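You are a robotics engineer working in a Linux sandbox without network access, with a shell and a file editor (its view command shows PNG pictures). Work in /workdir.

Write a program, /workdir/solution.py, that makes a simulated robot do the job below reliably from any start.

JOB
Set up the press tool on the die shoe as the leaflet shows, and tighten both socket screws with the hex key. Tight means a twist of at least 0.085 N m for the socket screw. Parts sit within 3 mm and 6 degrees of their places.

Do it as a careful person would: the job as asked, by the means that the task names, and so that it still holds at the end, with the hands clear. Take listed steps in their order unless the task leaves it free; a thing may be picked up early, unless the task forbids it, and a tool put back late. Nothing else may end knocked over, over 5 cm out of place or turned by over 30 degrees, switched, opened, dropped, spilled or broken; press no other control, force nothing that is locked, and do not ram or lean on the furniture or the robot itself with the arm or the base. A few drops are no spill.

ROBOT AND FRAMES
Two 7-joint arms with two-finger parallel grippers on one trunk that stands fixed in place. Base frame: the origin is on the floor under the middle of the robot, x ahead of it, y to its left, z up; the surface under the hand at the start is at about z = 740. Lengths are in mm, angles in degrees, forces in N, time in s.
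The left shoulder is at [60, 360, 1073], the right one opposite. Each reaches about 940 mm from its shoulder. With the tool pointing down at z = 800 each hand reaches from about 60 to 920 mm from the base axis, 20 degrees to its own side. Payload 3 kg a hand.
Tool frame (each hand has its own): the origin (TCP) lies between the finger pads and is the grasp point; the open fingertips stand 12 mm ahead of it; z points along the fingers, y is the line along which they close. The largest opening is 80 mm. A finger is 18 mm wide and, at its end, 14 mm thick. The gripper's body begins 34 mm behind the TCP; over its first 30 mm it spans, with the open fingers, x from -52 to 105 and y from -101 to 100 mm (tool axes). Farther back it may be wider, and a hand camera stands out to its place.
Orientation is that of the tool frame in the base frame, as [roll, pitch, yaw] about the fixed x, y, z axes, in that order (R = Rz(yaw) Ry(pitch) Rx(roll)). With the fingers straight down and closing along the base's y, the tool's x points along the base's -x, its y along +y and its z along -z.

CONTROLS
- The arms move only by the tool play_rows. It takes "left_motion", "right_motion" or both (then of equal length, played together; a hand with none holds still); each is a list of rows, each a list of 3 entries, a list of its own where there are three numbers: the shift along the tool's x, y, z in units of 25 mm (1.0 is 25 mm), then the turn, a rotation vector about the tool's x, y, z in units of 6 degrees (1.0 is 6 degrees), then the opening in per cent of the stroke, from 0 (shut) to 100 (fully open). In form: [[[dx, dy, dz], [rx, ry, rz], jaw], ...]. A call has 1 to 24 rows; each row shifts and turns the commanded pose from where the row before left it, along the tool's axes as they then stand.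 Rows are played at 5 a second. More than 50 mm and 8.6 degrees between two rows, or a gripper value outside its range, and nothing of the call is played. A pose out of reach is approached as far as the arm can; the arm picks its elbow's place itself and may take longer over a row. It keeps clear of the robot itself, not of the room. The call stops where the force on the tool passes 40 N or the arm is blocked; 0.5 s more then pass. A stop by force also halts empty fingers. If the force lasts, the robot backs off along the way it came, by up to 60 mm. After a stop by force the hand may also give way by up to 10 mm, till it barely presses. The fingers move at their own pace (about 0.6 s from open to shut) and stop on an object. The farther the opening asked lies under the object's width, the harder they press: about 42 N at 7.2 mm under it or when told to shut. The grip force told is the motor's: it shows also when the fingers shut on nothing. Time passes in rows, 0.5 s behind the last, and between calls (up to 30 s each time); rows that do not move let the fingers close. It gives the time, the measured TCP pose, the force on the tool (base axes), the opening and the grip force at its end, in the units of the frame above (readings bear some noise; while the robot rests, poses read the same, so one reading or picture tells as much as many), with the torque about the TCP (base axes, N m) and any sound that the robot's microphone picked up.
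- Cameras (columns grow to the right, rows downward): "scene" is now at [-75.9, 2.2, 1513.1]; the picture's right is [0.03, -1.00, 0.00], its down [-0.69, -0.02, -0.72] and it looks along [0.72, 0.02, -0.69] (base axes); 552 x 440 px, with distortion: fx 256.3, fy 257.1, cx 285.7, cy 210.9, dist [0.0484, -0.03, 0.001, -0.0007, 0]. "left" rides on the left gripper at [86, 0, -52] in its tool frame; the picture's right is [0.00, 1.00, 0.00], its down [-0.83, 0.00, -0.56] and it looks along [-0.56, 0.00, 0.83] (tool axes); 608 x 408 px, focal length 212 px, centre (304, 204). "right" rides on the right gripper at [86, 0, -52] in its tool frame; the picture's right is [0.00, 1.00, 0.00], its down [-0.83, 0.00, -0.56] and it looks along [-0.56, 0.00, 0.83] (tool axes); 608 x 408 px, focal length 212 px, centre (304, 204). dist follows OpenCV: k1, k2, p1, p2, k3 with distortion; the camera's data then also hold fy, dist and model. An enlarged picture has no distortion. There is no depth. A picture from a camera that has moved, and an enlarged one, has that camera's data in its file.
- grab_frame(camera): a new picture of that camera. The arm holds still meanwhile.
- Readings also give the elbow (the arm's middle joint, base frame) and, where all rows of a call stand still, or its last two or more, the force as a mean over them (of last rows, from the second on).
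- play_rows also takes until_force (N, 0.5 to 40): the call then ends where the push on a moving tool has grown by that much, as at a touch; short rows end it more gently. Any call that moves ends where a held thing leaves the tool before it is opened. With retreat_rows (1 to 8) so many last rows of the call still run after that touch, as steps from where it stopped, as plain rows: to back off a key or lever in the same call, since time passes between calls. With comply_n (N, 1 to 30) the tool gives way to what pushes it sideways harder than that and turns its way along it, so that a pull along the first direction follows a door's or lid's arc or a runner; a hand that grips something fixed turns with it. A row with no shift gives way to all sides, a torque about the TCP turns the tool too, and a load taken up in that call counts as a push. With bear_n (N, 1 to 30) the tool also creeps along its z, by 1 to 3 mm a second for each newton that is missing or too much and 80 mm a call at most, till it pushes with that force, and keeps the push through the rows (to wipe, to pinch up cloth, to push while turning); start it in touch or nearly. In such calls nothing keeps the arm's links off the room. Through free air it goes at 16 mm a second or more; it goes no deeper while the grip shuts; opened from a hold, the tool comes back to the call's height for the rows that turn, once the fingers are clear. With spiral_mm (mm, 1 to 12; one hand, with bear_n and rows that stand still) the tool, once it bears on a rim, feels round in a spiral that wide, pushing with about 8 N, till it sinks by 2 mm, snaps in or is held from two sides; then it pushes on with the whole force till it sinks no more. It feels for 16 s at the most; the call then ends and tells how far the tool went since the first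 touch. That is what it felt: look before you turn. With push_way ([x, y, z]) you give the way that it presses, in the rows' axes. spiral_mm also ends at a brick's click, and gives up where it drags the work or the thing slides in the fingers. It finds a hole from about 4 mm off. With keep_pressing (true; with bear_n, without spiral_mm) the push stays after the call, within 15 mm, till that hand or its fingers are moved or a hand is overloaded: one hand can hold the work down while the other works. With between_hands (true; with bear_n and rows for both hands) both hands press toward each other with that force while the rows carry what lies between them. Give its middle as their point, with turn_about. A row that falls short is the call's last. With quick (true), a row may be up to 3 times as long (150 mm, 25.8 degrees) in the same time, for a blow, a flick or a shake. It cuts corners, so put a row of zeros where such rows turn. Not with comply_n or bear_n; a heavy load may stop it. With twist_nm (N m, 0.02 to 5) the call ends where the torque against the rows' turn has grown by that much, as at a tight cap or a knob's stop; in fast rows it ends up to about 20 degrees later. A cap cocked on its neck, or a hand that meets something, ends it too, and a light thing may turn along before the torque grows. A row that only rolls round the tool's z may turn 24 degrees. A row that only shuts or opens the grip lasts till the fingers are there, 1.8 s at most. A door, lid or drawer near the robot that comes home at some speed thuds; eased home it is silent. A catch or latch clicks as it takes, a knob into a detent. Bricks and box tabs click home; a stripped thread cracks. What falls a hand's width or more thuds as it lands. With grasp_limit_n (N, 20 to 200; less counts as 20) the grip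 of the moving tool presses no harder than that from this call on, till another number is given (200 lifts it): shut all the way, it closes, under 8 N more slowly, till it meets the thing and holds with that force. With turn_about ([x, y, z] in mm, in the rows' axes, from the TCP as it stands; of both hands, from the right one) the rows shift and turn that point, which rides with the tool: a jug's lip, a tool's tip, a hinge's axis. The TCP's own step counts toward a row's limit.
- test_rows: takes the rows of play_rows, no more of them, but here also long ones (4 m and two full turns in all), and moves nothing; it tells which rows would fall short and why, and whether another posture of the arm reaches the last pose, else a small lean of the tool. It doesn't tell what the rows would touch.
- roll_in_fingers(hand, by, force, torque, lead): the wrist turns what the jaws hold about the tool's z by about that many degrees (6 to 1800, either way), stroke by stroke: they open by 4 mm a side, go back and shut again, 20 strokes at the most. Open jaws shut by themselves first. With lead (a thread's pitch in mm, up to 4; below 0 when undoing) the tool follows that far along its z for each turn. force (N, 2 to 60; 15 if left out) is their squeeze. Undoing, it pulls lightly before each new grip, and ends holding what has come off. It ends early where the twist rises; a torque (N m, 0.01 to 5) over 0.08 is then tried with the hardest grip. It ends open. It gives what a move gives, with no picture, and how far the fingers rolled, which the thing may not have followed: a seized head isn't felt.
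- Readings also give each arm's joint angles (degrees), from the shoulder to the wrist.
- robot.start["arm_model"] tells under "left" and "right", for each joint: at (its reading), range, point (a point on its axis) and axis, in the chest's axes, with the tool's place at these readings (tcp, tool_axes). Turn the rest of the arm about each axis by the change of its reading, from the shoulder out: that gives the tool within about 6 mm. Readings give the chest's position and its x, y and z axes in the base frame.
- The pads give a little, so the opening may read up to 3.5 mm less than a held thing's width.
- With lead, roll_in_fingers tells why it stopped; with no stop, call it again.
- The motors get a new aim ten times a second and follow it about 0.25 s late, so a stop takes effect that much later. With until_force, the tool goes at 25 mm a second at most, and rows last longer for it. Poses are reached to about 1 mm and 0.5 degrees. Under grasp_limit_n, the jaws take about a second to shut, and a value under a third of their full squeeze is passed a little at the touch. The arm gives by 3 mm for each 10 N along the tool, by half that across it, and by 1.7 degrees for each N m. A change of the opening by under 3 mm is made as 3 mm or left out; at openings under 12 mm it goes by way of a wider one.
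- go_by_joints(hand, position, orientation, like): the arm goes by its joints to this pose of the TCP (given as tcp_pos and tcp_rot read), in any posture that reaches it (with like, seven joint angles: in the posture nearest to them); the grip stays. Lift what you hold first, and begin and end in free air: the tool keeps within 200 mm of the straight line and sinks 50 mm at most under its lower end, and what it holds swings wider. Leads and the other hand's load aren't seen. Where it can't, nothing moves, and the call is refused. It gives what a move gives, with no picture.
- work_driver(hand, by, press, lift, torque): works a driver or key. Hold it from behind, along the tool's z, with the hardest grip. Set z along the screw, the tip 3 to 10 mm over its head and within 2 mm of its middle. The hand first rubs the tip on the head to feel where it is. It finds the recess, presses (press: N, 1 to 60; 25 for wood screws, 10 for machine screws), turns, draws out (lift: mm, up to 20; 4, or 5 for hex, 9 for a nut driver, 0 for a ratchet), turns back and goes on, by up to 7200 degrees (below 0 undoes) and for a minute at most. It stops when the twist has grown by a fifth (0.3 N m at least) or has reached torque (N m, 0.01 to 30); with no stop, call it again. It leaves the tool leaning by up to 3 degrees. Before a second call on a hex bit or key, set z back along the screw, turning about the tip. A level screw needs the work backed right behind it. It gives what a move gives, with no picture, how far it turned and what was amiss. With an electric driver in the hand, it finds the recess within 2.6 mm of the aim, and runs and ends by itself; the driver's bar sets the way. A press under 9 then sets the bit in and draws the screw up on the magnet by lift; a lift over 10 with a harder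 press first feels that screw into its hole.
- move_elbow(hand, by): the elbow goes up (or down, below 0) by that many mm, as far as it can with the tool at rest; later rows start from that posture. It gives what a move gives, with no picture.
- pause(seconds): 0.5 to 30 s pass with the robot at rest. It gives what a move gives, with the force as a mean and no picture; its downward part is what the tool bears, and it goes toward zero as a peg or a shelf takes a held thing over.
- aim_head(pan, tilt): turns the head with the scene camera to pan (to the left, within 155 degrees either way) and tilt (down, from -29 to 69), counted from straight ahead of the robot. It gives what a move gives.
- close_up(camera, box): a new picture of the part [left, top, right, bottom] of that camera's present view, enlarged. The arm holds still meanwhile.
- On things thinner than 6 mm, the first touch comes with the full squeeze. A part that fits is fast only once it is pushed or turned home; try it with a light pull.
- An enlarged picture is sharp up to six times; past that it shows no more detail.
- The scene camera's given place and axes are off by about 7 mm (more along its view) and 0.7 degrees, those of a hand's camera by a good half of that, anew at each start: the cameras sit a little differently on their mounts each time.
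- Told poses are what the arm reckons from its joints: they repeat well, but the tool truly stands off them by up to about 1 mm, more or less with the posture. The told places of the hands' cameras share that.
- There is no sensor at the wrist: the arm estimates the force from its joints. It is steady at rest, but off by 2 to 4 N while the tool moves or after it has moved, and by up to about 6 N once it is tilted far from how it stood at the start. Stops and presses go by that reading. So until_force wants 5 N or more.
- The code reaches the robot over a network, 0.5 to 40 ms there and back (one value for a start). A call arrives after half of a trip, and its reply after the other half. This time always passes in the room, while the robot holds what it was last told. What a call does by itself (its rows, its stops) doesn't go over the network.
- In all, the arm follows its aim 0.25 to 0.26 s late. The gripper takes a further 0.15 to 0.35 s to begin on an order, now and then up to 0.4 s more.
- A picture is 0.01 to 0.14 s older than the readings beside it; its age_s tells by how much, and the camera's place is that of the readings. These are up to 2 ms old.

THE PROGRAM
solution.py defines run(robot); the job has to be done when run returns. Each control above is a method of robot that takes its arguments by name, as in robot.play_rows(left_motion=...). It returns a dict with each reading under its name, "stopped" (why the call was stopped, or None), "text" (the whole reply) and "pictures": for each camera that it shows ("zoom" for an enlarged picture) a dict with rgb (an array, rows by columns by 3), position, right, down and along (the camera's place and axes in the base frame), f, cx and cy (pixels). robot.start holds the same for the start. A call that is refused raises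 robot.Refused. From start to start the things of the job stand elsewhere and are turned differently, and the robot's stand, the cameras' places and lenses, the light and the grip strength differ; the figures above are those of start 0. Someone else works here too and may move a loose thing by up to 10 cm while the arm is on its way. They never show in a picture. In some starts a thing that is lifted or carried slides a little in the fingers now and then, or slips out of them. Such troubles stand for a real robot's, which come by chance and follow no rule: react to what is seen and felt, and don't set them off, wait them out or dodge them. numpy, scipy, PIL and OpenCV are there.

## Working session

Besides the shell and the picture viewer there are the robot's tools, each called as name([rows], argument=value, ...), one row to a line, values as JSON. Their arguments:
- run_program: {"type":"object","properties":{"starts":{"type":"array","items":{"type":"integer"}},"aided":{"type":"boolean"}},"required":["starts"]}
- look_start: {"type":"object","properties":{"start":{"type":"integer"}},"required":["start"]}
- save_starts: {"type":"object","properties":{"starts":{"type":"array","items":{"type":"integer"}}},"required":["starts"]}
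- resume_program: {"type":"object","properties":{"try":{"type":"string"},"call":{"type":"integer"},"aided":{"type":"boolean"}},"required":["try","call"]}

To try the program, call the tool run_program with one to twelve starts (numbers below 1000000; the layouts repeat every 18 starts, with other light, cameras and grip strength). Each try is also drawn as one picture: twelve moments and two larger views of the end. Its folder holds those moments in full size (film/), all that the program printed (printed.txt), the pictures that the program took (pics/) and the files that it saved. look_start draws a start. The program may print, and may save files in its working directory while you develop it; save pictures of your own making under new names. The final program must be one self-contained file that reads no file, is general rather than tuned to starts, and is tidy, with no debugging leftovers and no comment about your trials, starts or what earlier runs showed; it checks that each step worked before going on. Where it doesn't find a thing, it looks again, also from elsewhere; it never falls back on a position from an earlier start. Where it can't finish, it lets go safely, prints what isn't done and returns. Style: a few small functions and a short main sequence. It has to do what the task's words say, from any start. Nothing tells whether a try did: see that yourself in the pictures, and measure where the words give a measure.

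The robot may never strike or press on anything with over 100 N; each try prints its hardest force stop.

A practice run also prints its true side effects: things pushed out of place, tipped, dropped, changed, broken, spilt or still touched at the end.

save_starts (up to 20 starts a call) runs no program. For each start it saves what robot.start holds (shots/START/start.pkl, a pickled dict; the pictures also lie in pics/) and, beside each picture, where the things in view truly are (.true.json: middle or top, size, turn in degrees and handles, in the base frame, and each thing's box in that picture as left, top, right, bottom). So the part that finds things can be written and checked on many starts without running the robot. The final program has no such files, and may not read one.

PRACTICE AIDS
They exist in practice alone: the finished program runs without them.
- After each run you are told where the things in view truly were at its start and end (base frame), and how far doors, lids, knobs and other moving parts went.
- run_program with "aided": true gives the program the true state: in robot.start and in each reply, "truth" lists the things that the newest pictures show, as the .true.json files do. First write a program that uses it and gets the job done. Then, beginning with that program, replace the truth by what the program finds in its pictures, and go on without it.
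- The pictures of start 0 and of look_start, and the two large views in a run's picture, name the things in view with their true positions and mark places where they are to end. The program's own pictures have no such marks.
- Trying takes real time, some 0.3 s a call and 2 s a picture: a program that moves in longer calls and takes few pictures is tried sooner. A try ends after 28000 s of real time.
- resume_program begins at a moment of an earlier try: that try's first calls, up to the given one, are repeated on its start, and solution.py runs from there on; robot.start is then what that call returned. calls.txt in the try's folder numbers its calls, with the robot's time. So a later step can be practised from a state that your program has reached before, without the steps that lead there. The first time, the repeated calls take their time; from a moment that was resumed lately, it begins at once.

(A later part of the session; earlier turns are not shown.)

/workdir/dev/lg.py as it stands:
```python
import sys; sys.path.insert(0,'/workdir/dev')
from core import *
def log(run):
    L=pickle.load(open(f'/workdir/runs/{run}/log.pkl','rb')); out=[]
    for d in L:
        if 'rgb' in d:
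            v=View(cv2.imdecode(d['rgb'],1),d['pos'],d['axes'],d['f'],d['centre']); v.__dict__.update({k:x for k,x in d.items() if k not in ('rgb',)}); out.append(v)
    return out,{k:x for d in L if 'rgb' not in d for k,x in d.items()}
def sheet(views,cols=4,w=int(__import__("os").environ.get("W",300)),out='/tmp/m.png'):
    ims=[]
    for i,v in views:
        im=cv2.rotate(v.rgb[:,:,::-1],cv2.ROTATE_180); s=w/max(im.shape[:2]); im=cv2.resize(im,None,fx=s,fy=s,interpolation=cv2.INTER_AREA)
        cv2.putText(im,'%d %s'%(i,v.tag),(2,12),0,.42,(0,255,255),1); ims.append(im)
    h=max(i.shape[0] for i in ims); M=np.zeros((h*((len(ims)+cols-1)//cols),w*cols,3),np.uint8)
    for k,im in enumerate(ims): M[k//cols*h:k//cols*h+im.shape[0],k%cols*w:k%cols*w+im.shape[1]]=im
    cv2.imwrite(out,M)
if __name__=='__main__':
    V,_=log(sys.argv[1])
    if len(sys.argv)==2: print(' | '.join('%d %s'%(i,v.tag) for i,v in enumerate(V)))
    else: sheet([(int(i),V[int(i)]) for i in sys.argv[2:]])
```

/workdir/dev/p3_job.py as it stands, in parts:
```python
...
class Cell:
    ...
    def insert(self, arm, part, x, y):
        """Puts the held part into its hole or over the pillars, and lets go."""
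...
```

```bash
cd /workdir; awk '/== .*socket screw., 0, 41/,/hex key: the right/' runs/040_start0/log.txt | grep -v " q \|carry\|grasps" | cut -c1-250; grep -h -A12 "die button', 0" runs/039*/log.txt runs/040*/log.txt | grep -c tap; for r in 039_start2 039_start7 040_start0 040_start8; do awk '/^== /{p=/button/} p&&/ tap /' runs/$r/log.txt | head -5 | tr '\n' ' '; echo; done
```

```text
== 1302 t 2707.1 ('socket screw', 0, 41)
   1309 inspect [ 689.89 -207.52  765.93    0.     90.  ] [('gauge pin', [689.5, -207.5, 762.4, 0.0, 90.0], 0.31), ('socket screw', [689.6, -207.8, 766.4, 0.0, 90.0], 0.48)]
   1309 grasp right [ 689.58 -207.83  786.38] 90 23.7
   1311 short -0.4
   1317 TRUE in hand socket screw [ 0.5  0.2 19.6] 0 w 8.8
   1318 DROP [689.1  111.26 855.28]
socket screw: HARNESS drop; looking again
   1324 placed [0.28 1.93 2.53 0.   0.  ] 0.05
   1332 survey [668.73 111.1  791.  ] [([690.0, -262.0, 766.0, 0.0, 90.0], 0.46), ([656.0, 161.0, 760.0, 0.0, 90.0], 0.33), ([731.0, 161.0, 760.0, 0.0, 90.0], 0.3), ([679.0, 123.0, 843.0, 129.0, 8.0], 0.32), ([536.0, 33.0, 745.0, 179.0, -1.0], 0.29)]
   1332 TRUTH {(679.0, 123.0, 843.0, -140.0, 83)}
   1338 inspect [679.37 123.41 842.64 128.57   7.8 ] [('socket screw', [679.3, 123.0, 842.7, 128.3, 6.7], 0.38)]
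   1338 grasp left [678.35 113.56 851.36] 428.3141120683762 44.830762113533154
   1340 short 0.1
   1347 set down [546.93  69.86 738.48]
   1360 survey [546.93  69.86 791.  ] [([690.0, -262.0, 766.0, 0.0, 90.0], 0.46), ([731.0, 161.0, 760.0, 0.0, 90.0], 0.3), ([547.0, 64.0, 744.0, 271.0, 8.0], 0.44), ([536.0, 30.0, 745.0, 1.0, -0.0], 0.21), ([719.0, 97.0, 785.0, 405.0, -49.0], 0.21)] 
   1360 TRUTH {(547.0, 63.0, 744.0, 2.0, 84)}
   1366 inspect [546.98  64.08 744.05 271.09   8.05] [('socket screw', [547.4, 62.8, 742.2, 451.1, -18.9], 0.43)]
   1366 grasp left [547.46  59.95 752.14] 451.1208146445126 23.7
   1370 short 0.6
   1376 set down [546.06  69.52 737.13]
   1388 survey [546.06  69.52 791.  ] [([690.0, -262.0, 766.0, 0.0, 90.0], 0.46), ([731.0, 161.0, 760.0, 0.0, 90.0], 0.3), ([547.0, 70.0, 744.0, 181.0, 10.0], 0.42), ([719.0, 97.0, 786.0, 404.0, -49.0], 0.21)] 7
   1388 TRUTH {(547.0, 70.0, 744.0, -87.0, 84)}
   1395 inspect [546.91  70.25 744.15 181.43  10.38] [('socket screw', [546.4, 69.5, 741.8, 362.0, -18.5], 0.34)]
   1395 grasp left [543.55  69.37 751.73] 361.9573262778466 23.7
   1399 short 0.8
   1405 set down [547.07  71.07 737.13]
   1418 survey [547.07  71.07 791.  ] [([690.0, -262.0, 766.0, 0.0, 90.0], 0.46), ([731.0, 161.0, 760.0, 0.0, 90.0], 0.3), ([548.0, 72.0, 744.0, 180.0, 11.0], 0.4), ([536.0, 31.0, 744.0, -0.0, 2.0], 0.21)] 7
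   1418 TRUTH {(547.0, 71.0, 744.0, -87.0, 84)}
   1424 inspect [547.65  71.55 744.07 180.13  10.63] [('socket screw', [547.8, 71.0, 742.4, 180.9, 9.8], 0.33)]
   1424 grasp left [543.1   70.96 750.86] 180.93550599131927 23.7
   1427 short 1.7
   1434 set down [547.13  69.9  737.61]
   1448 survey [547.13  69.9  791.  ] [([690.0, -262.0, 766.0, 0.0, 90.0], 0.46), ([731.0, 161.0, 760.0, 0.0, 90.0], 0.3), ([547.0, 71.0, 744.0, 1.0, 9.0], 0.45), ([724.0, 28.0, 780.0, 388.0, -52.0], 0.27), ([536.0, 30.0, 745.0, 182.0, 1.0], 0.25)] 8
   1448 TRUTH {(546.0, 70.0, 744.0, 92.0, 84)}
   1450 unwind [ 102.     6.7 -116.5  128.4    7.4   55.   -64. ]
   1452 unwound [ -6.2  -4.5  -7.2 126.6  -0.5  58.2 -58.3]
   1457 inspect [546.91  70.53 743.91   0.57   9.48] [('socket screw', [546.4, 69.9, 743.8, 2.4, 6.3], 0.34)]
   1457 grasp left [543.41  69.81 752.44] 2.4324192477958633 23.7
   1460 short 0.1
   1471 inspect [538.57  70.25 928.     0.    90.  ] [('socket screw', [538.9, 70.3, 928.8, 0.0, 90.0], 0.0), ('gauge pin', [539.8, 73.4, 923.2, 0.0, 90.0], 0.22)]
   1471 grasp right [539.76  73.41 947.2 ] 90.0 23.7
   1473 short 1.7
   1483 TRUE in hand socket screw [ 4.5 -0.1 20. ] 1 w 8.8
   1485 TRUE in hand socket screw [ 3.4  0.8 20.7] 1 w 8.8
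   1485 in hand [ 0.    0.17 36.9 ] [ 0.  -0.  36.9] [ 0. 90.] 0.71
   1485 hole [ 1.47  0.38 -0.05] 0.66
   1488 tap [0. 0.] [ 0.36 -0.17 -1.45]
   1491 TRUE in hand socket screw [ 4.3  0.3 19.9] 0 w 8.8
   1493 TRUE in hand socket screw [ 4.3  0.8 19.8] 0 w 8.8
   1493 in hand [ 2.17  0.12 35.45] [ 0.    0.   35.45] [ 0. 90.] 0.79
   1493 hole [1.51 0.25 0.02] 0.69
FAILED socket screw HARNESS cap
== 1498 t 3107.6 ('socket screw', 0, -41)
   1504 inspect [ 689.71 -262.25  766.3     0.     90.  ] [('socket screw', [689.7, -262.8, 765.7, 0.0, 90.0], 0.0), ('gauge pin', [690.1, -262.0, 763.9, 0.0, 90.0], 0.28)]
   1513 survey [ 650.32 -164.68  791.  ] [([731.0, 161.0, 760.0, 0.0, 90.0], 0.3), ([724.0, 28.0, 780.0, 388.0, -52.0], 0.27), ([536.0, 30.0, 745.0, 182.0, 1.0], 0.25), ([690.0, -262.0, 766.0, 0.0, 90.0], 0.48), ([656.0, -20.0, 762.0, 0.0, 90.0], 0.3
   1513 TRUTH {(552.0, 28.0, 755.0, 15.0, 0)}
   1519 inspect [ 689.5  -262.24  766.1     0.     90.  ] [('gauge pin', [690.0, -262.7, 762.6, 0.0, 90.0], 0.34), ('socket screw', [689.8, -262.6, 765.7, 0.0, 90.0], 0.51)]
   1519 grasp right [ 689.77 -262.65  785.7 ] 145 23.7
   1521 short 0.1
   1527 TRUE in hand shank plate [ 0.8 41.3 41.7] 0 w 8.8
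   1528 DROP [689.07  29.08 855.1 ]
socket screw: HARNESS drop; looking again
   1534 placed [-0.76  0.86 -1.31  0.    0.  ] 0.54
== 1534 t 3164.4 ()
   1540 inspect [ 767.45 -262.58  840.04  180.35   -0.43] [('hex key', [767.6, -262.6, 838.7, 359.8, 2.1], 0.7)]
   1540 grasp right [ 767.64 -262.63  841.67] 359.7687299529978 30
   1542 short -0.1
   1544 DROP [ 767.49 -262.7   858.27]
hex key: HARNESS drop; trying again
   1553 survey [ 668.73 -262.7   791.  ] [([767.0, -262.0, 840.0, 354.0, 1.0], 0.59)] 6
   1553 TRUTH set()
   1560 inspect [ 767.32 -262.28  840.41  353.84    0.93] [('hex key', [767.2, -262.4, 839.2, 353.6, 1.4], 0.66)]
   1560 grasp right [ 767.16 -262.37  842.22] 353.6106374519472 30
   1562 short 0.5
   1569 TRUE in hand shank plate [ 16.1 -35.9 118.1] 0 w 16.1
   1569 tip [-0.58 -0.07 98.28] 0.61
   1569 head [0.71 0.11] 0.59
   1572 stroke 78.6: 80.9>77.7 [ 0.29 -0.76] False 246 0.09 16.1
   1577 TRUE in hand shank plate [ 13.7 -37.2 117.6] 0 w 16.1
   1577 tip [-0.18 -0.12 98.12] 0.61
   1577 head [ 0.23 -0.45] 0.65
   1580 stroke 77.7: 78.1>77.0 [-0.14 -0.11] False 246 0.02 16.1
   1585 TRUE in hand shank plate [ 14.8 -37.5 116.7] 0 w 16.1
   1585 tip [ 0.08 -0.28 98.04] 0.65
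   1585 head [-0.11  0.11] 0.60
   1588 stroke 77.0: 77.4>76.5 [-0.49 -0.13] False 246 0.06 16.1
   1593 TRUE in hand shank plate [ 15.2 -37.5 117. ] 0 w 16.1
   1593 tip [-0.09  0.09 98.19] 0.62
   1593 head [0.58 0.04] 0.58
   1596 stroke 76.5: 76.6>75.9 [-0.6 -0.1] False 246 -0.05 16.1
   1601 TRUE in hand shank plate [ 14.5 -36.8 116. ] 0 w 16.1
   1601 tip [-0.23 -0.14 98.08] 0.65
   1601 head [0.07 0.1 ] 0.58
   1604 stroke 75.9: 75.8>75.2 [-0.2  -0.54] False 246 0.07 16.1
   1609 TRUE in hand shank plate [ 13.6 -36.4 115.3] 0 w 16.1
   1609 tip [ 0.11 -0.26 98.07] 0.66
   1609 head [0.17 0.05] 0.62
   1612 stroke 75.2: 75.2>74.7 [-0.46 -0.49] False 246 0.02 16.1
   1617 TRUE in hand shank plate [ 15.1 -37.4 113. ] 0 w 16.1
   1617 tip [ 0.44 -0.13 97.9 ] 0.65
   1617 head [ 0.41 -0.17] 0.60
   1620 stroke 74.7: 74.9>74.0 [-1.06  0.06] False 246 -0.01 16.1
   1625 TRUE in hand shank plate [ 14.3 -38.4 113.1] 0 w 16.1
   1625 tip [ 0.35 -0.2  97.81] 0.62
   1625 head [-0.26 -0.14] 0.63
   1628 stroke 74.0: 73.9>73.6 [-0.83 -0.23] False 246 0.04 16.1
   1633 TRUE in hand shank plate [ 14.4 -38.  113. ] 0 w 16.1
   1633 tip [ 0.45 -0.18 97.85] 0.62
   1633 head [0.67 0.17] 0.61
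   1636 stroke 73.6: 73.4>72.6 [-0.82 -0.25] False 246 0.03 16.1
   1641 TRUE in hand shank plate [ 13.1 -37.6 111.9] 0 w 16.1
   1641 tip [ 0.04 -0.24 97.98] 0.67
   1641 head [-0.02  0.06] 0.57
   1644 stroke 72.6: 72.4>71.9 [-0.89 -1.14] False 246 0.16 16.1
   1649 TRUE in hand shank plate [ 12.5 -35.1 107.2] 8 w 16.1
   1649 tip [ 0.42 -0.2  97.83] 0.71
   1649 head [ 0.11 -1.28] 0.67
   1652 stroke 71.9: 72.2>72.0 [-0.21 -0.16] True 32 0.04 16.1
   1657 SHORT , approached as far as the arm can: row 15 (row 15: the arm would meet the robot's body; short by 12.0 mm and 4.0 degrees)
   1658 SHORT , approached as far as the arm can: row 1 (row 1: the arm would meet the robot's body; short by 15.0 mm and 6.0 degrees)
   1659 SHORT , approached as far as the arm can: row 1 (row 1: the arm would meet the robot's body; short by 15.0 mm and 6.0 degrees)
hex key: the right arm did not get to [  0.   0. 873.]; trying again
5
   84 tap [0. 0.] [ 0.07 -0.   -7.25]    112 tap [0. 0.] [ 0.42 -0.08 -5.29]    152 tap [0. 0.] [ 0.59  0.45 -5.29] 
   68 tap [0. 0.] [ 0.42 -0.12 -5.09]    108 tap [0. 0.] [ 0.2  -0.17 -4.98]    147 tap [0. 0.] [-0.02  0.42 -7.67] 
   86 tap [0. 0.] [ 0.22  0.66 -7.27]    191 tap [0. 0.] [ 0.4   0.32 -6.17]    253 tap [0. 0.] [-0.31  1.5  -4.84] 
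   94 tap [0. 0.] [ 0.37 -0.21 -5.48]    203 tap [0. 0.] [ 0.08 -1.   -1.61]    213 tap [0. 0.] [1.56 0.46 3.3 ]    217 tap [1. 0.] [ 0.47 -1.74  1.8 ]    221 tap [-1.  0.] [-1.77  3.52  3.7 ] 
```

```bash
cd /workdir; awk '/== .*guide pillar., 0, 58/,/== .*guide pillar., 0, -58/' runs/040_start8/log.txt | grep -v " q \|carry" | cut -c1-200 | head -24; echo;  awk '/== .*gauge pin., 40, -45/,/== .*guide pillar., 0, 58/' runs/040_start0/log.txt | grep -v " q \|carry" | cut -c1-200; python3 dev/lg.py 040_start8 | tr '|' '\n' | awk '$2>690 && $2<735' | tr '\n' '|'
```

```text
== 681 t 1552.3 ('guide pillar', 0, 58)
   681 grasps [26, 25, 25]
   687 inspect [ 766.8  -204.03  801.15    0.     90.  ] [('guide pillar', [767.0, -203.7, 800.4, 0.0, 90.0], 0.52)]
   687 grasps [26, 25, 25]
   687 grasp right [ 767.02 -203.74  849.36] 90 26
   689 short 0.7
   695 TRUE in hand guide pillar [-0.8  0.2 50.6] 0 w 11.3
   696 DROP [689.    77.15 784.26]
guide pillar: HARNESS drop; looking again
   702 placed [-0.31  0.63  3.54  0.    0.  ] 0.03
   710 survey [667.95  77.2  791.  ] [([767.0, -259.0, 801.0, 0.0, 90.0], 0.45)] 17
   710 TRUTH {(667.0, 86.0, 814.0, -166.0, 27), (767.0, -258.0, 800.0, -90.0, 0)}
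   710 grasps [26, 25, 25]
   716 inspect [ 766.6  -259.06  800.96    0.     90.  ] [('guide pillar', [767.0, -258.7, 800.3, 0.0, 90.0], 0.54)]
   716 grasps [26, 25, 25]
   716 grasp right [ 767.04 -258.65  849.33] 90 26
   718 short -0.3
   725 TRUE in hand guide pillar [ 3.3 -0.2 49.6] 6 w 11.5
   727 TRUE in hand guide pillar [ 4. -1. 49.] 6 w 11.5
   727 in hand [  0.    -0.94 103.87] [ -0.    -0.   103.87] [ 0. 90.] 0.44
   727 hole [ 0.19  1.01 -0.82] 0.23
   730 tap [0. 0.] [ 0.41 -0.23  0.23]
   733 TRUE in hand guide pillar [ 3.9 -0.3 48.7] 6 w 11.3
   735 TRUE in hand guide pillar [ 4.3 -0.2 49.2] 6 w 11.3

== 368 t 809.8 ('gauge pin', 40, -45)
   368 grasps [26, 24, 24]
   373 inspect [435.91 117.17 746.74 179.34   7.89] [('gauge pin', [436.3, 121.0, 745.6, 180.5, 8.6], 0.11)]
   383 survey [ 650.32 -164.68  791.  ] [([690.0, -207.0, 763.0, 0.0, 90.0], 0.46), ([670.0, -35.0, 739.0, 180.0, -0.0], 0.22)] 19
   383 TRUTH {(728.0, 115.0, 773.0, 29.0, 0), (636.0, 171.0, 744.0, -3.0, 90)}
   383 grasps [25, 25, 25]
   389 inspect [ 689.76 -207.21  763.45    0.     90.  ] [('gauge pin', [690.4, -207.2, 761.5, 0.0, 90.0], 0.27), ('socket screw', [690.1, -207.4, 765.3, 0.0, 90.0], 0.54)]
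   389 grasps [-43, -44, -45]
   394 inspect [670.14 -35.1  738.88 179.87  -0.18] [('gauge pin', [672.7, -35.1, 737.4, 181.0, -3.6], 0.09)]
   402 survey [650.73  70.32 791.  ] [([636.0, 171.0, 745.0, 268.0, 3.0], 0.29)] 17
   402 TRUTH {(728.0, 115.0, 773.0, 29.0, 0), (636.0, 171.0, 744.0, -3.0, 90)}
   403 grasps [-68, -69, -70]
   408 inspect [636.22 170.82 745.36 267.83   3.35] [('gauge pin', [636.1, 171.6, 743.6, 447.1, 1.5], 0.31)]
   408 grasps [-78, -79, -82]
   408 grasp left [638.55 175.67 752.46] 612.1481209207869 22.17709167676537
   410 short 32.8
   411 grasp left [635.95 167.58 752.46] 642.1481209207869 28.177091676765365
   413 short 32.7
   414 grasp left [635.95 167.58 752.46] 642.1481209207869 18.177091676765365
   416 short 32.8
   417 grasp left [628.38 163.71 752.46] 747.1481209207869 50.90896534380867
   419 short 28.1
   420 drag [-0.12  0.99  0.  ]
gauge pin: the fingers meet something beside the gauge pin; looking again
   435 survey [631.9 201.4 791. ] [([656.0, 161.0, 759.0, 0.0, 90.0], 0.28), ([636.0, 188.0, 744.0, 267.0, 2.0], 0.41), ([671.0, 177.0, 740.0, 180.0, 2.0], 0.26), ([635.0, 173.0, 760.0, 0.0, 90.0], 0.
   435 TRUTH {(635.0, 187.0, 744.0, -3.0, 90), (728.0, 115.0, 773.0, 29.0, 0)}
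   435 grasps [26, 24, 24]
   439 inspect [635.86 187.7  744.42 267.44   2.02] [('gauge pin', [635.7, 188.0, 743.3, 447.0, 0.9], 0.28)]
   439 grasps [24, 22, 21]
   439 grasp left [635.94 192.5  752.21] 447.03427051926093 22.0
   443 short 0.4
   448 set down [546.57  70.37 739.08]
   462 survey [546.57  70.37 791.  ] [([547.0, 72.0, 745.0, -0.0, 1.0], 0.46)] 15
   462 TRUTH {(546.0, 71.0, 744.0, -90.0, 90), (728.0, 115.0, 773.0, 29.0, 0)}
   464 grasps [26, 24, 24]
   469 inspect [546.64  71.72 744.76  -0.01   0.6 ] [('gauge pin', [546.5, 71.1, 741.7, 2.3, 8.0], 0.41)]
   469 grasps [26, 24, 24]
   469 grasp left [542.57  70.95 750.18] 2.2982487382161247 22.0
   472 short 2.3
   485 inspect [538.57  70.25 928.     0.    90.  ] [('gauge pin', [538.6, 71.9, 925.8, 0.0, 90.0], 0.28), ('socket screw', [539.6, 71.7, 927.9, 0.0, 90.0], 0.18)]
   485 grasp right [538.63  71.88 944.76] 90.0 22
   487 short 1.6
   497 TRUE in hand gauge pin [ 0.5  0.2 18.9] 7 w 6.8
   499 TRUE in hand gauge pin [ 0.1  0.1 19.9] 7 w 6.8
   499 in hand [ 0.    0.09 39.94] [ 0.    0.   39.94] [ 0. 90.] 0.27
   499 hole [-0.34  0.19  0.09] 0.83
   502 tap [0. 0.] [-0.52 -0.45 -1.73]
   505 TRUE in hand gauge pin [ 0.2  0.  19.3] 7 w 6.8
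   507 TRUE in hand gauge pin [ 0.2 -0.1 19.6] 7 w 6.8
   507 in hand [-3.59  0.17 38.21] [ 0.    0.   38.21] [ 0. 90.] 0.78
   507 hole [-0.12  0.26 -0.47] 0.68
   510 tap [0. 0.] [ 1.02  0.03 -4.72]
   513 tap [1. 0.] [-0.48  0.1  -4.14]
   516 tap [-1.  0.] [ 1.15 -0.    0.15]
   519 tap [0.  0.8] [-0.18  1.18  0.26]
   522 tap [ 0.  -0.8] [-0.08 -0.26 -4.44]
   525 tap [2. 0.] [-1.31 -0.02 -4.17]
   528 tap [-2.  0.] [ 1.35 -0.02 -0.05]
   531 tap [1.2 0.9] [-0.85  0.78 -0.75]
   534 tap [-1.2 -0.9] [ 1.35 -0.62 -0.25]
   537 tap [ 1.2 -0.9] [-1.35 -0.22 -4.35]
   540 tap [-1.2  0.9] [ 1.69  0.74 -0.15]
   543 TRUE in hand gauge pin [-1.1  0.9 19.2] 12 w 6.8
   545 TRUE in hand gauge pin [-0.9 -0.3 18.8] 12 w 6.8
   545 in hand [-6.94  0.15 38.06] [-3.59  0.   38.06] [ 0. 90.] 0.76
   545 hole [-0.2   0.14  0.1 ] 0.70
   548 tap [0. 0.] [ 0.82 -0.11 -4.53]
   551 tap [1. 0.] [-0.18 -0.11 -4.63]
   554 tap [-1.  0.] [ 0.95  0.66 -1.48]
   557 tap [0.  0.8] [-0.25  0.56 -2.08]
FAILED gauge pin HARNESS cap
== 565 t 1201.3 ('guide pillar', 0, 58)
 175 695 sight | 176 700 placed | 177 702 placed | 178 704 survey | 179 706 survey | 180 708 survey | 181 710 survey | 182 712 inspect | 183 716 inspect | 184 725 sight | 185 727 sight | 186 733 sight |
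```

```bash
cd /workdir; python3 - <<'E'
import sys; sys.path.insert(0,'dev')
import lg
V,_=lg.log('040_start0'); A=[(i,v) for i,v in enumerate(V) if 317<=int(v.tag.split()[0])<=320 or 338<=int(v.tag.split()[0])<=340 or 405<=int(v.tag.split()[0])<=408]
V,_=lg.log('040_start8'); A+=[(i,V[i]) for i in (178,179)]+[(i,v) for i,v in enumerate(V) if 758<=int(v.tag.split()[0])<=761 or 341<=int(v.tag.split()[0])<=345]
lg.sheet(A,cols=4,w=430)
E
```

```text
(no output)
```

View /tmp/m.png

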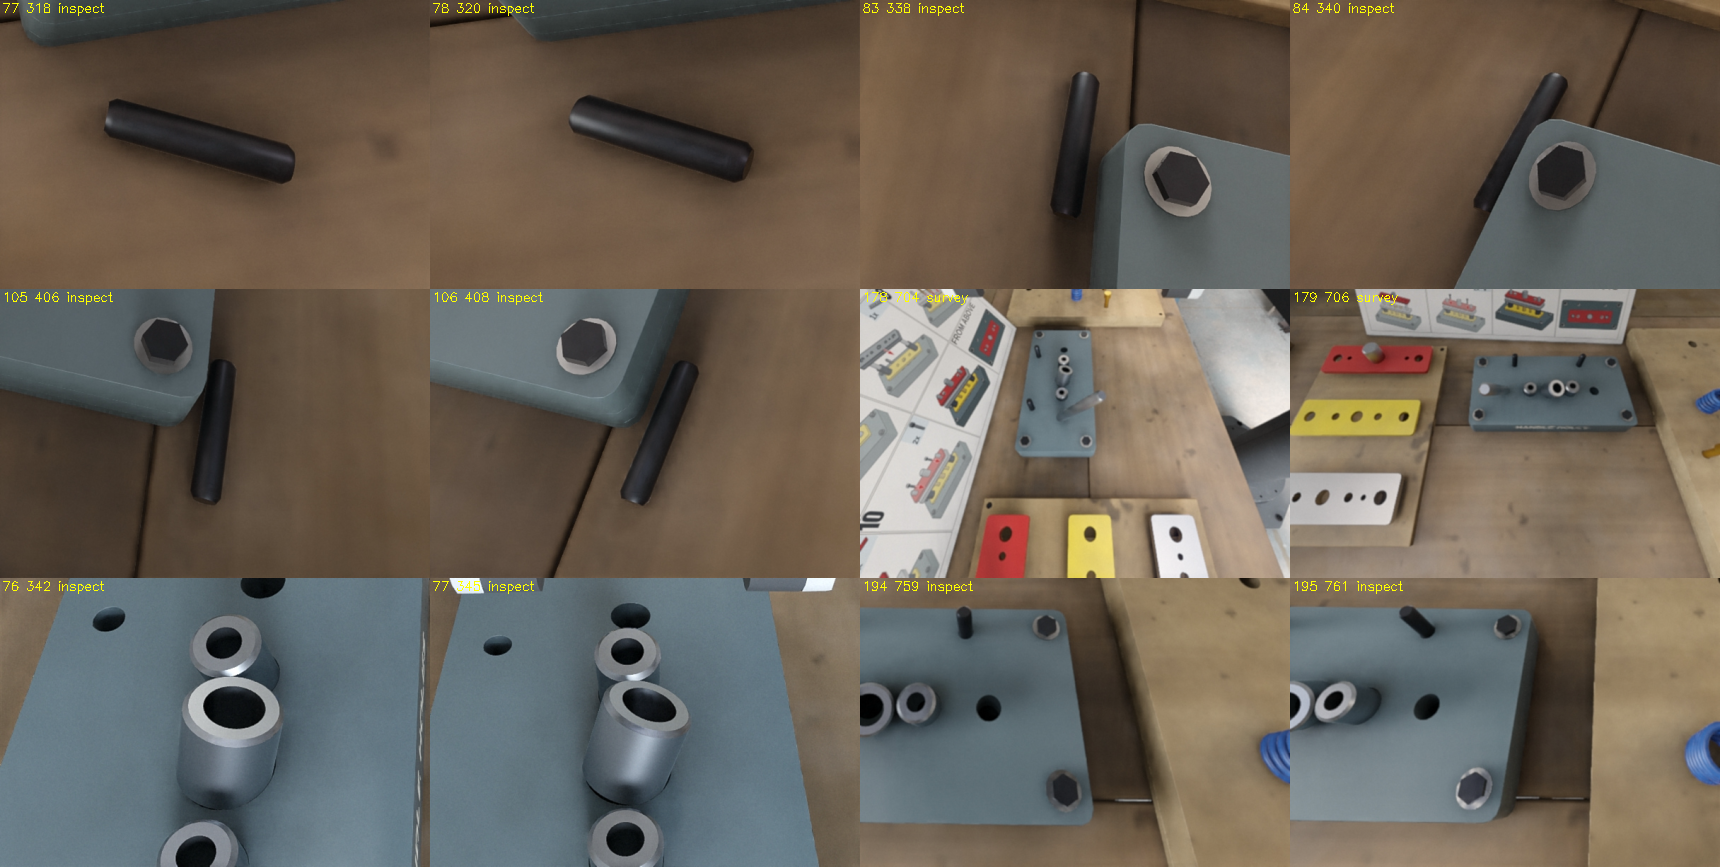

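```bash
cd /workdir; ls; ls dev; wc -l dev/p1_eye.py dev/p2_arm.py dev/p3_job.py; cat dev/p1_eye.py
```

```text
dev
pics
runs
shots
solution.py
start0
a1.py
bak
base.py
core.py
det.py
det2.py
ed.py
ev1.py
eye.py
h1.py
ld.py
lg.py
mk.sh
mont.py
obs.pkl
off.py
ortho.py
p1_eye.py
p2_arm.py
p3_job.py
plot.py
prof.py
sh.py
sv.py
t0.py
t1.py
t10.py
t11.py
t12.py
t13.py
t14.py
t15.py
t16.py
t17.py
t18.py
t2.py
t3.py
t4.py
t5.py
t6.py
t7.py
t8.py
t9.py
vis.py
wrap.py
  295 dev/p1_eye.py
  190 dev/p2_arm.py
  526 dev/p3_job.py
 1011 total
"""Sets up the press tool on the die shoe in the leaflet's order and tightens its screws with the hex key.

Lengths are in mm, angles in degrees. A pose is (x, y, z of a thing's middle, yaw, pitch of its long axis).
"""
from collections import namedtuple
from contextlib import contextmanager, suppress
from itertools import product

import cv2
import numpy as np
from scipy import ndimage
from scipy.optimize import least_squares
from scipy.spatial.transform import Rotation

UP = np.array([0., 0., 1.])
BENCH = 740.
BOARD, SHOE_TOP = BENCH + 26, BENCH + 28    # the tops of the parts board and of the die shoe
CLEAR = BENCH + 142                         # with the TCP this high, the hand passes over everything
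SOCKET = 4.6                                # how deep the key goes into a screw head
SURE = .28                                  # the least score of a thing that is really there
# Colours against the picture's median: log red/green, log blue/green, log green.
TINTS = {'wood': (0, 0, 0), 'shade': (0, 0, -.5), 'steel': (-.13, .23, .1), 'black': (-.1, .2, -1.1),
         'blue': (-.41, .58, -.2), 'gold': (0, -.55, .25), 'orange': (.25, -.32, 0), 'red': (.69, .15, -.55)}


class Trouble(Exception):
    """A step went wrong and can be tried again."""


class Failure(Exception):
    """The job can't be finished."""


def turn(vector):
    return Rotation.from_rotvec(vector, degrees=True).as_matrix()


def down(yaw=0., tilt=0.):
    """The tool's axes with the fingers down and the camera toward -x, tilted camera down, then yawed."""
    return turn([0, 0, yaw]) @ turn([0, -tilt, 0]) @ np.diag([-1., 1., -1.])


def axis_of(pose):
    yaw, pitch = np.radians(pose[..., 3]), np.radians(pose[..., 4])
    return np.stack([np.cos(pitch) * np.cos(yaw), np.cos(pitch) * np.sin(yaw), np.sin(pitch)], -1)


# ---- Outlines: rows of edge point (along, across, facing), its tangent, and the end from which it shows (0: any)

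Shape = namedtuple('Shape', 'length width height round grain edges')


def columns(*values):
    return np.stack(np.broadcast_arrays(*values), 1).astype(np.float32)


def circle(radius):
    angles = np.linspace(0, 2 * np.pi, int(2 * radius) * 2 + 4, endpoint=False) + .1
    return radius * np.cos(angles), radius * np.sin(angles), -np.sin(angles), np.cos(angles)


def turned(profile, bore=0):
    """A round part from its profile of (depth under the top, radius)."""
    length, edges = profile[-1][0], []
    for (d0, r0), (d1, r1) in zip(profile, profile[1:]):
        depths = np.arange(d0 + .75, d1, max(1.5, length / 40))
        radii = np.interp(depths, [d0, d1], [r0, r1])
        edges += [columns(length / 2 - depths, side * radii, 0, 1, side * (r0 - r1) / (d1 - d0), 0, 0)
                  for side in (-1, 1) if d1 - d0 > 1.5]
    rims = {depth: max(r for d, r in profile if d == depth) for depth, _ in profile}
    for depth, radius, outer in [(d, r, True) for d, r in rims.items()] + [(0, bore, False), (length, bore, False)]:
        y, z, ty, tz = circle(radius)
        rim = columns(length / 2 - depth, y, z, 0, ty, tz, np.where((z > 0) & outer, 0, 1 if depth < 2 else -1))
        edges.append(rim[(radius > 0) & ((z > 0) | (depth < 2) | (depth == length))])
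    return Shape(length, 2 * max(rims.values()), length, True, 1.4, np.vstack(edges))


def lines(*ends):
    """Straight edges, each given as its two ends and the end of the thing from which it shows."""
    return np.vstack([columns(*np.linspace(a, b, max(14, int(np.ptp([a, b], axis=0).max() / 6))).T, *np.subtract(b, a) / np.linalg.norm(np.subtract(b, a)), end) for a, b, end in ends])


def plate(length, width, height, holes):
    """The top face of a plate with holes at (along, across, radius)."""
    x, y, z = length / 2, width / 2, height / 2
    edges = [lines(((5 - x, s * y, z), (x - 5, s * y, z), 0), ((s * x, 5 - y, z), (s * x, y - 5, z), 0)) for s in (-1, 1)]
    for along, across, radius in holes:
        x, y, tx, ty = circle(radius)
        edges.append(columns(along + x, across + y, z, tx, ty, 0, 0))
    return Shape(length, width, height, False, 3., np.vstack(edges))


def ring(radius):
    """The rim of a hole."""
    x, y, tx, ty = circle(2 * radius)
    return Shape(2 * radius, 2 * radius, 0, False, .7, columns(x / 2, y / 2, 0, tx, ty, 0, 0))


def above(shape, depth):
    """What shows of an upright round part that stands so deep in a hole."""
    return shape._replace(edges=shape.edges[shape.edges[:, 0] > depth - shape.length / 2])


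# ---- Seeing

class View:
    """A picture with its camera."""

    def __init__(self, rgb, pos, axes, f, centre):
        self.rgb, self.pos, self.axes, self.f, self.centre, self.cache = rgb, pos, axes, f, np.array(centre), {}

    def project(self, points):
        q = (np.asarray(points) - self.pos) @ self.axes
        return self.centre + self.f * q[..., :2] / np.maximum(q[..., 2:], 1.)

    def edges(self, shrink):
        """Each pixel's edge direction as a doubled angle, weighted by how clear the edge is, and a layer of ones."""
        if shrink not in self.cache:
            image = np.log(self.rgb + 20., dtype=np.float32)
            image = cv2.resize(image, None, fx=1 / shrink, fy=1 / shrink, interpolation=cv2.INTER_AREA)
            image = cv2.GaussianBlur(image, (0, 0), .8)
            slope = (cv2.Sobel(image, -1, 1, 0) + 1j * cv2.Sobel(image, -1, 0, 1)) / 8
            field = (slope ** 2).sum(2) / (ndimage.maximum_filter((abs(slope) ** 2).sum(2), 3) + .04 ** 2)
            self.cache[shrink] = np.dstack([field.real, field.imag, np.ones(field.shape)]).astype(np.float32)
        return self.cache[shrink]

    def mask(self, tints):
        """The pixels that have one of the tints, and a layer of ones."""
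        if 'labels' not in self.cache:
            image = (cv2.GaussianBlur(self.rgb, (0, 0), .8) + 8.) / (np.median(self.rgb, (0, 1)) + 8.)
            red, green, blue = np.log(image, dtype=np.float32).transpose(2, 0, 1)
            gaps = [(red - green - r) ** 2 + (blue - green - b) ** 2 + .09 * (green - g) ** 2 for r, b, g in TINTS.values()]
            self.cache['labels'] = np.argmin(gaps, 0)
        mask = np.isin(self.cache['labels'], [list(TINTS).index(tint) for tint in tints.split()])
        return np.dstack([mask, np.ones(mask.shape)]).astype(np.float32)


def lookup(image, pixels):
    return cv2.remap(image, (pixels - .5).astype(np.float32), None, cv2.INTER_LINEAR)


def score(views, shape, poses, grain):
    """How well the outline lies on the pictures' edges at each of the poses, from 0 to 1."""
    if len(poses) > 2000:
        return np.concatenate([score(views, shape, poses[i:i + 2000], grain) for i in range(0, len(poses), 2000)])
    total = seen = wanted = 0
    along, edges = axis_of(poses), shape.edges[::int(np.ceil(grain))]
    for view in views:
        eye = view.pos - poses[:, :3]
        across = np.cross(eye if shape.round else UP, along)
        across /= np.linalg.norm(across, axis=1, keepdims=True) + 1e-9
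        frame = (np.stack([along, across, np.cross(along, across)], 1) @ view.axes).astype(np.float32)
        points = edges[:, :3] @ frame - (eye @ view.axes).astype(np.float32)[:, None]
        tangents = edges[:, 3:6] @ frame
        rays = points[..., :2] / np.maximum(points[..., 2:], 1)
        tx, ty = (tangents[..., i] - rays[..., i] * tangents[..., 2] for i in (0, 1))
        shrink = 2 ** max(0, round(2 * np.log2(grain * view.f / np.linalg.norm(eye, axis=1).mean())) / 2)
        field = lookup(view.edges(shrink), (rays * view.f + view.centre) / shrink)
        match = (field[..., 0] * (ty * ty - tx * tx) - field[..., 1] * 2 * tx * ty) / (tx * tx + ty * ty + 1e-9)
        shown = edges[:, 6] * (eye * along).sum(1, keepdims=True) >= 0
        total, seen, wanted = total + (match * shown).sum(1), seen + (field[..., 2] * shown).sum(1), wanted + shown.sum(1)
    return total / np.maximum(seen, .6 * wanted)


def fit(views, shape, guess, spans, fine=.15):
    """The best pose within the spans round a guess, searched from coarse to fine, and its score."""
    random = np.random.default_rng(0)
    spans = np.array(spans, float)
    per_mm = np.r_[1, 1, 1, [115 / shape.length] * 2] * (spans > 0)
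    count = int(np.clip(np.prod(2 * spans[spans > 0] / per_mm[spans > 0] / shape.grain + 1), 200, 100000))
    poses = guess + random.uniform(-1, 1, (count, 5)) * spans
    for step in np.geomspace(shape.grain, fine / 4, 10):
        scores = score(views, shape, poses, max(step, fine))
        best = poses[np.argsort(-scores)[:12]]
        poses = np.vstack([best, np.repeat(best, 4 * np.count_nonzero(spans), 0)])
        poses[12:] += random.normal(0, .7 * step, poses[12:].shape) * per_mm
    return best[0], scores.max()


def fit_lying(views, shape, guess, spans, fine=.15):
    """As fit, either end up. The score also asks for both sides and the ends, which a mere straight edge lacks."""
    guesses = guess, guess * [1, 1, 1, 1, -1] + [0, 0, 0, 180, 0]
    pose, match = max((fit(views, shape, guess, spans, fine) for guess in guesses), key=lambda result: result[1])
    if not shape.round:
        return pose, match
    side = np.sign(shape.edges[:, 1]) * shape.edges[:, 3]
    return pose, .6 * (match + min(score(views, shape._replace(edges=shape.edges[side == s]), pose[None], 2 * fine)[0] for s in (-1, 0, 1)))


def tinted(views, tints, points):
    """The share of the views that show one of the tints at each point of a grid."""
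    hits = sum(lookup(view.mask(tints), view.project(points)) for view in views)
    return hits[..., 0] / np.maximum(hits[..., 1], 2)


class Ground:
    """How high things stand on the bench, from blocks given as (x, y, top, yaw, length, width)."""

    def __init__(self, blocks):
        self.heights = np.full((1600, 1300), BENCH, np.float32)
        for x, y, top, yaw, length, width in sorted(blocks, key=lambda block: block[2]):
            cv2.fillConvexPoly(self.heights, np.int32(cv2.boxPoints(((x, y + 800), (length, width), yaw))), top)

    def at(self, points, heights=None):
        return (self.heights if heights is None else heights)[(points[..., 1] + 800).astype(int), points[..., 0].astype(int)]

    def around(self, centre, half, step):
        """A grid of points on the ground."""
        grid = np.dstack(np.meshgrid(*(np.arange(c - h, c + h, step) for c, h in zip(centre, half))))
        return np.dstack([grid, self.at(grid)])

    def propped(self, feet, yaw, length, steepest):
        """The poses of a straight line that has its lower end at one of the feet and rests on what lies in its way."""
        reach = np.linspace(1, length - 3, 24)
        rises = self.at(feet[:, None] + np.outer(reach, turn([0, 0, yaw])[:, 0])) - feet[:, 2:]
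        poses = columns(*feet.T, yaw, np.degrees(np.minimum(np.arctan2(rises, reach), np.arccos(reach / length)).max(1)))
        poses[:, :3] += axis_of(poses) * length / 2
        return poses[(poses[:, 2] > self.at(poses) + 2) & (poses[:, 4] < steepest)]

    def route(self, start, goal, radius, shoe):
        """The corners of the way round the shoe on which a load of that radius hangs least high over the ground."""
        random = np.random.default_rng(0)
        corners = np.tile(np.linspace(start, goal, 4), (900, 1, 1))
        corners[:, 1:3] += random.uniform(-90, 90, (900, 2, 3)) * random.random((900, 1, 1))
        corners[:, 1:3, 0] = corners[:, 1:3, 0].clip(goal[0] - 30, max(start[0], goal[0] + 60))
        points = np.linspace(corners[:, :-1], corners[:, 1:], 25, axis=2)
        falls = self.at(points, ndimage.maximum_filter(self.heights, int(2 * radius))) - self.at(points) + 12
        falls += 100 * (abs(points[..., :2] - shoe[:2]) < (75, 145)).all(-1)
        return corners[(falls.mean(2) * np.linalg.norm(np.diff(corners[..., :2], axis=1), axis=2)).sum(1).argmin()]


def search(views, tints, shape, ground, area, pitch, lift):
    """The best few poses, with their scores, at the places that have about the right colour, so far over the ground."""
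    step, height = shape.grain, shape.width if shape.round and not pitch else shape.height
    grid, yaws = ground.around(*area, step), np.arange(0, 1 if pitch else 180, step * 115 / shape.length)
    places = grid[ndimage.gaussian_filter(tinted(views, tints, grid + (lift + height) * UP), shape.width / step / 4) > .12]
    poses = [columns(*(places + lift * UP).T, yaw, pitch) for yaw in yaws]
    if not pitch and not lift:
        poses += [ground.propped(places, yaw, shape.length, 78 if shape.round else 30) for yaw in np.r_[yaws, yaws + 180]]
    poses = np.vstack(poses)
    poses[:, :3] += axis_of(poses + [0, 0, 0, 0, 90 - pitch]) * height / 2
    scores, found = score(views, shape, poses, step) if len(poses) else [], []
    while len(found) < 4 and len(poses):
        guess = poses[scores.argmax()]
        found.append(fit(views, shape, guess, [2, 2, 2, 0, 0], .4) if pitch else fit_lying(views, shape, guess, [2, 2, 1.5 * step, 3, 3], .4))
        apart = np.linalg.norm(poses[:, :2] - guess[:2], axis=1) > max(shape.width, 0 if pitch else shape.length / 2)
        poses, scores = poses[apart], scores[apart]
    return found


# ---- The parts. hold: how much of the top the fingers take; sunk: how deep it stands in its holder; mouth and foot:
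# the heights over the shoe where its foot meets its guide and where it ends; hole: that guide's radius

class Part(namedtuple('Part', 'name tints shape hold sunk mouth foot hole')):
    __eq__, __hash__ = object.__eq__, object.__hash__


SMALL_BUTTON = Part('small die button', 'steel black', turned([(0, 7.3), (1.25, 8.5), (24, 8.5)], 4.1), 7.5, 0, 0, -14, 8.7)
LARGE_BUTTON = Part('large die button', 'steel black', turned([(0, 9.8), (1.25, 11), (24, 11)], 6.6), 7.5, 0, 0, -14, 11.2)
PIN = Part('gauge pin', 'black', turned([(0, 3), (2, 4), (38, 4)]), 12, 21, 0, -14, 4.2)
PILLAR = Part('guide pillar', 'steel', turned([(0, 4.2), (3.3, 6), (110, 6)]), 18, 21, 0, -23, 6.15)
SPRING = Part('die spring', 'blue', turned([(0, 10.5), (29.7, 10.5)], 7.4), 9, 0, 87, 15, 0)
SMALL_PUNCH = Part('small punch', 'gold', turned([(0, 6.5), (9, 6.5), (9, 4), (52, 4)]), 8, 21, 55.4, 12.4, 4.3)
LARGE_PUNCH = Part('large punch', 'gold', turned([(0, 9), (9, 9), (9, 6.3), (52, 6.3)]), 8, 21, 55.4, 12.4, 6.8)
SCREW = Part('socket screw', 'black', turned([(0, 4.85), (6, 4.85), (6, 3), (30, 3)], 2.7), 7, 15, 71, 54.5, 3.3)
GUIDE_HOLES = [(58, 0, 6.8), (-58, 0, 6.8)]
PUNCH_HOLES = [(26, 0, 4.3), (0, 0, 6.8), (-26, 0, 4.3)]
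STRIPPER = Part('stripper plate', 'gold', plate(148, 44, 5, GUIDE_HOLES + PUNCH_HOLES), 7, 0, 87, 10, 0)
PUNCH_PLATE = Part('punch plate', 'steel', plate(148, 44, 10, GUIDE_HOLES + PUNCH_HOLES + [(41, 0, 2.7), (-41, 0, 2.7)]), 12, 0, 87, 45.4, 0)
SHANK_PLATE = Part('shank plate', 'red', plate(148, 44, 7, GUIDE_HOLES + [(41, 0, 3.3), (-41, 0, 3.3)]), 9, 0, 87, 64.4, 0)
BUTTONS = SMALL_BUTTON, LARGE_BUTTON
PLATES = STRIPPER, PUNCH_PLATE, SHANK_PLATE
HANDLE = Part('hex key', 'orange gold', Shape(70, 16, 16, False, 1.4, np.vstack([lines(
    ((-28, 8 * s, 5.5), (28, 8 * s, 5.5), 0), ((-33.7 * s, -4, 7.75), (-33.7 * s, 4, 7.75), s),
    ((34.5 * s, -4, -7), (34.5 * s, 4, -7), s)) for s in (-1, 1)])), 17, 0, 0, 0, 3)
# The key when it lies on its side, from the middle of its handle along its shaft.
FALLEN_KEY = HANDLE._replace(shape=Shape(190, 5.8, 16, False, 1.4, np.vstack([lines(
    ((8 * s, -28, 5.5), (8 * s, 28, 5.5), 0), ((-12, 2.85 * s, 0), (-50, 2.85 * s, 0), 0),
    ((-52, 2.85 * s, 0), (-90, 2.85 * s, 0), 0)) for s in (-1, 1)])))
# The held key from its tip: the end of the shaft, and the far edge of the handle, which tells how low it hangs.
KEY_TIP = Shape(95, 5.8, 95, True, .6, np.vstack([lines(
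    ((0, 0, 1.3), (0, 1.3 * s, 1.3), 0), ((0, 1.5 * s, 0), (2, 2.85 * s, 0), 0), ((2, 2.85 * s, 0), (12, 2.85 * s, 0), 0),
    ((102.75, 0, -33.7), (102.75, 4 * s, -33.7), 0)) for s in (-1, 1)]))
SHOE_HOLES = np.array([(58, 0, 6.15), (26, 0, 8.7), (0, 0, 11.2), (-26, 0, 8.7), (-58, 0, 6.15), (45, -40, 4.2), (-45, -40, 4.2)])
SHOE = plate(200, 120, 0, SHOE_HOLES)
# What is fixed round the shoe, as (x, y, top, length along y, width): itself, the two boards and the plates' rests.
FIXED = [(0, 0, SHOE_TOP, 200, 120), (-38, -250, BOARD, 220, 294), (-38, 240, BENCH + 10, 176, 244),
         *((x, 240, BENCH + 22, 110, 26) for x in (-120, -35, 50))]
# The room behind them in which the leaflet may stand; it leans back by 30 degrees.
LEAFLET = [(foot + 100 + .58 * height, y, BENCH + height + 5, length, 200)
           for foot, y, length in ((80, 90, 450), (130, -225, 180)) for height in range(0, 260, 10)]
TAPS = np.array([(0, 0), (1, 0), (-1, 0), (0, .8), (0, -.8), (2, 0), (-2, 0), (1.2, .9), (-1.2, -.9), (1.2, -.9), (-1.2, .9)])
PLAN = [(SMALL_BUTTON, 0, 26), (SMALL_BUTTON, 0, -26), (LARGE_BUTTON, 0, 0), (PIN, 40, 45), (PIN, 40, -45),
        (PILLAR, 0, 58), (PILLAR, 0, -58), (STRIPPER, 0, 0), (SPRING, 0, 58), (SPRING, 0, -58), (PUNCH_PLATE, 0, 0),
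        (SMALL_PUNCH, 0, 26), (SMALL_PUNCH, 0, -26), (LARGE_PUNCH, 0, 0), (SHANK_PLATE, 0, 0), (SCREW, 0, 41), (SCREW, 0, -41)]
```

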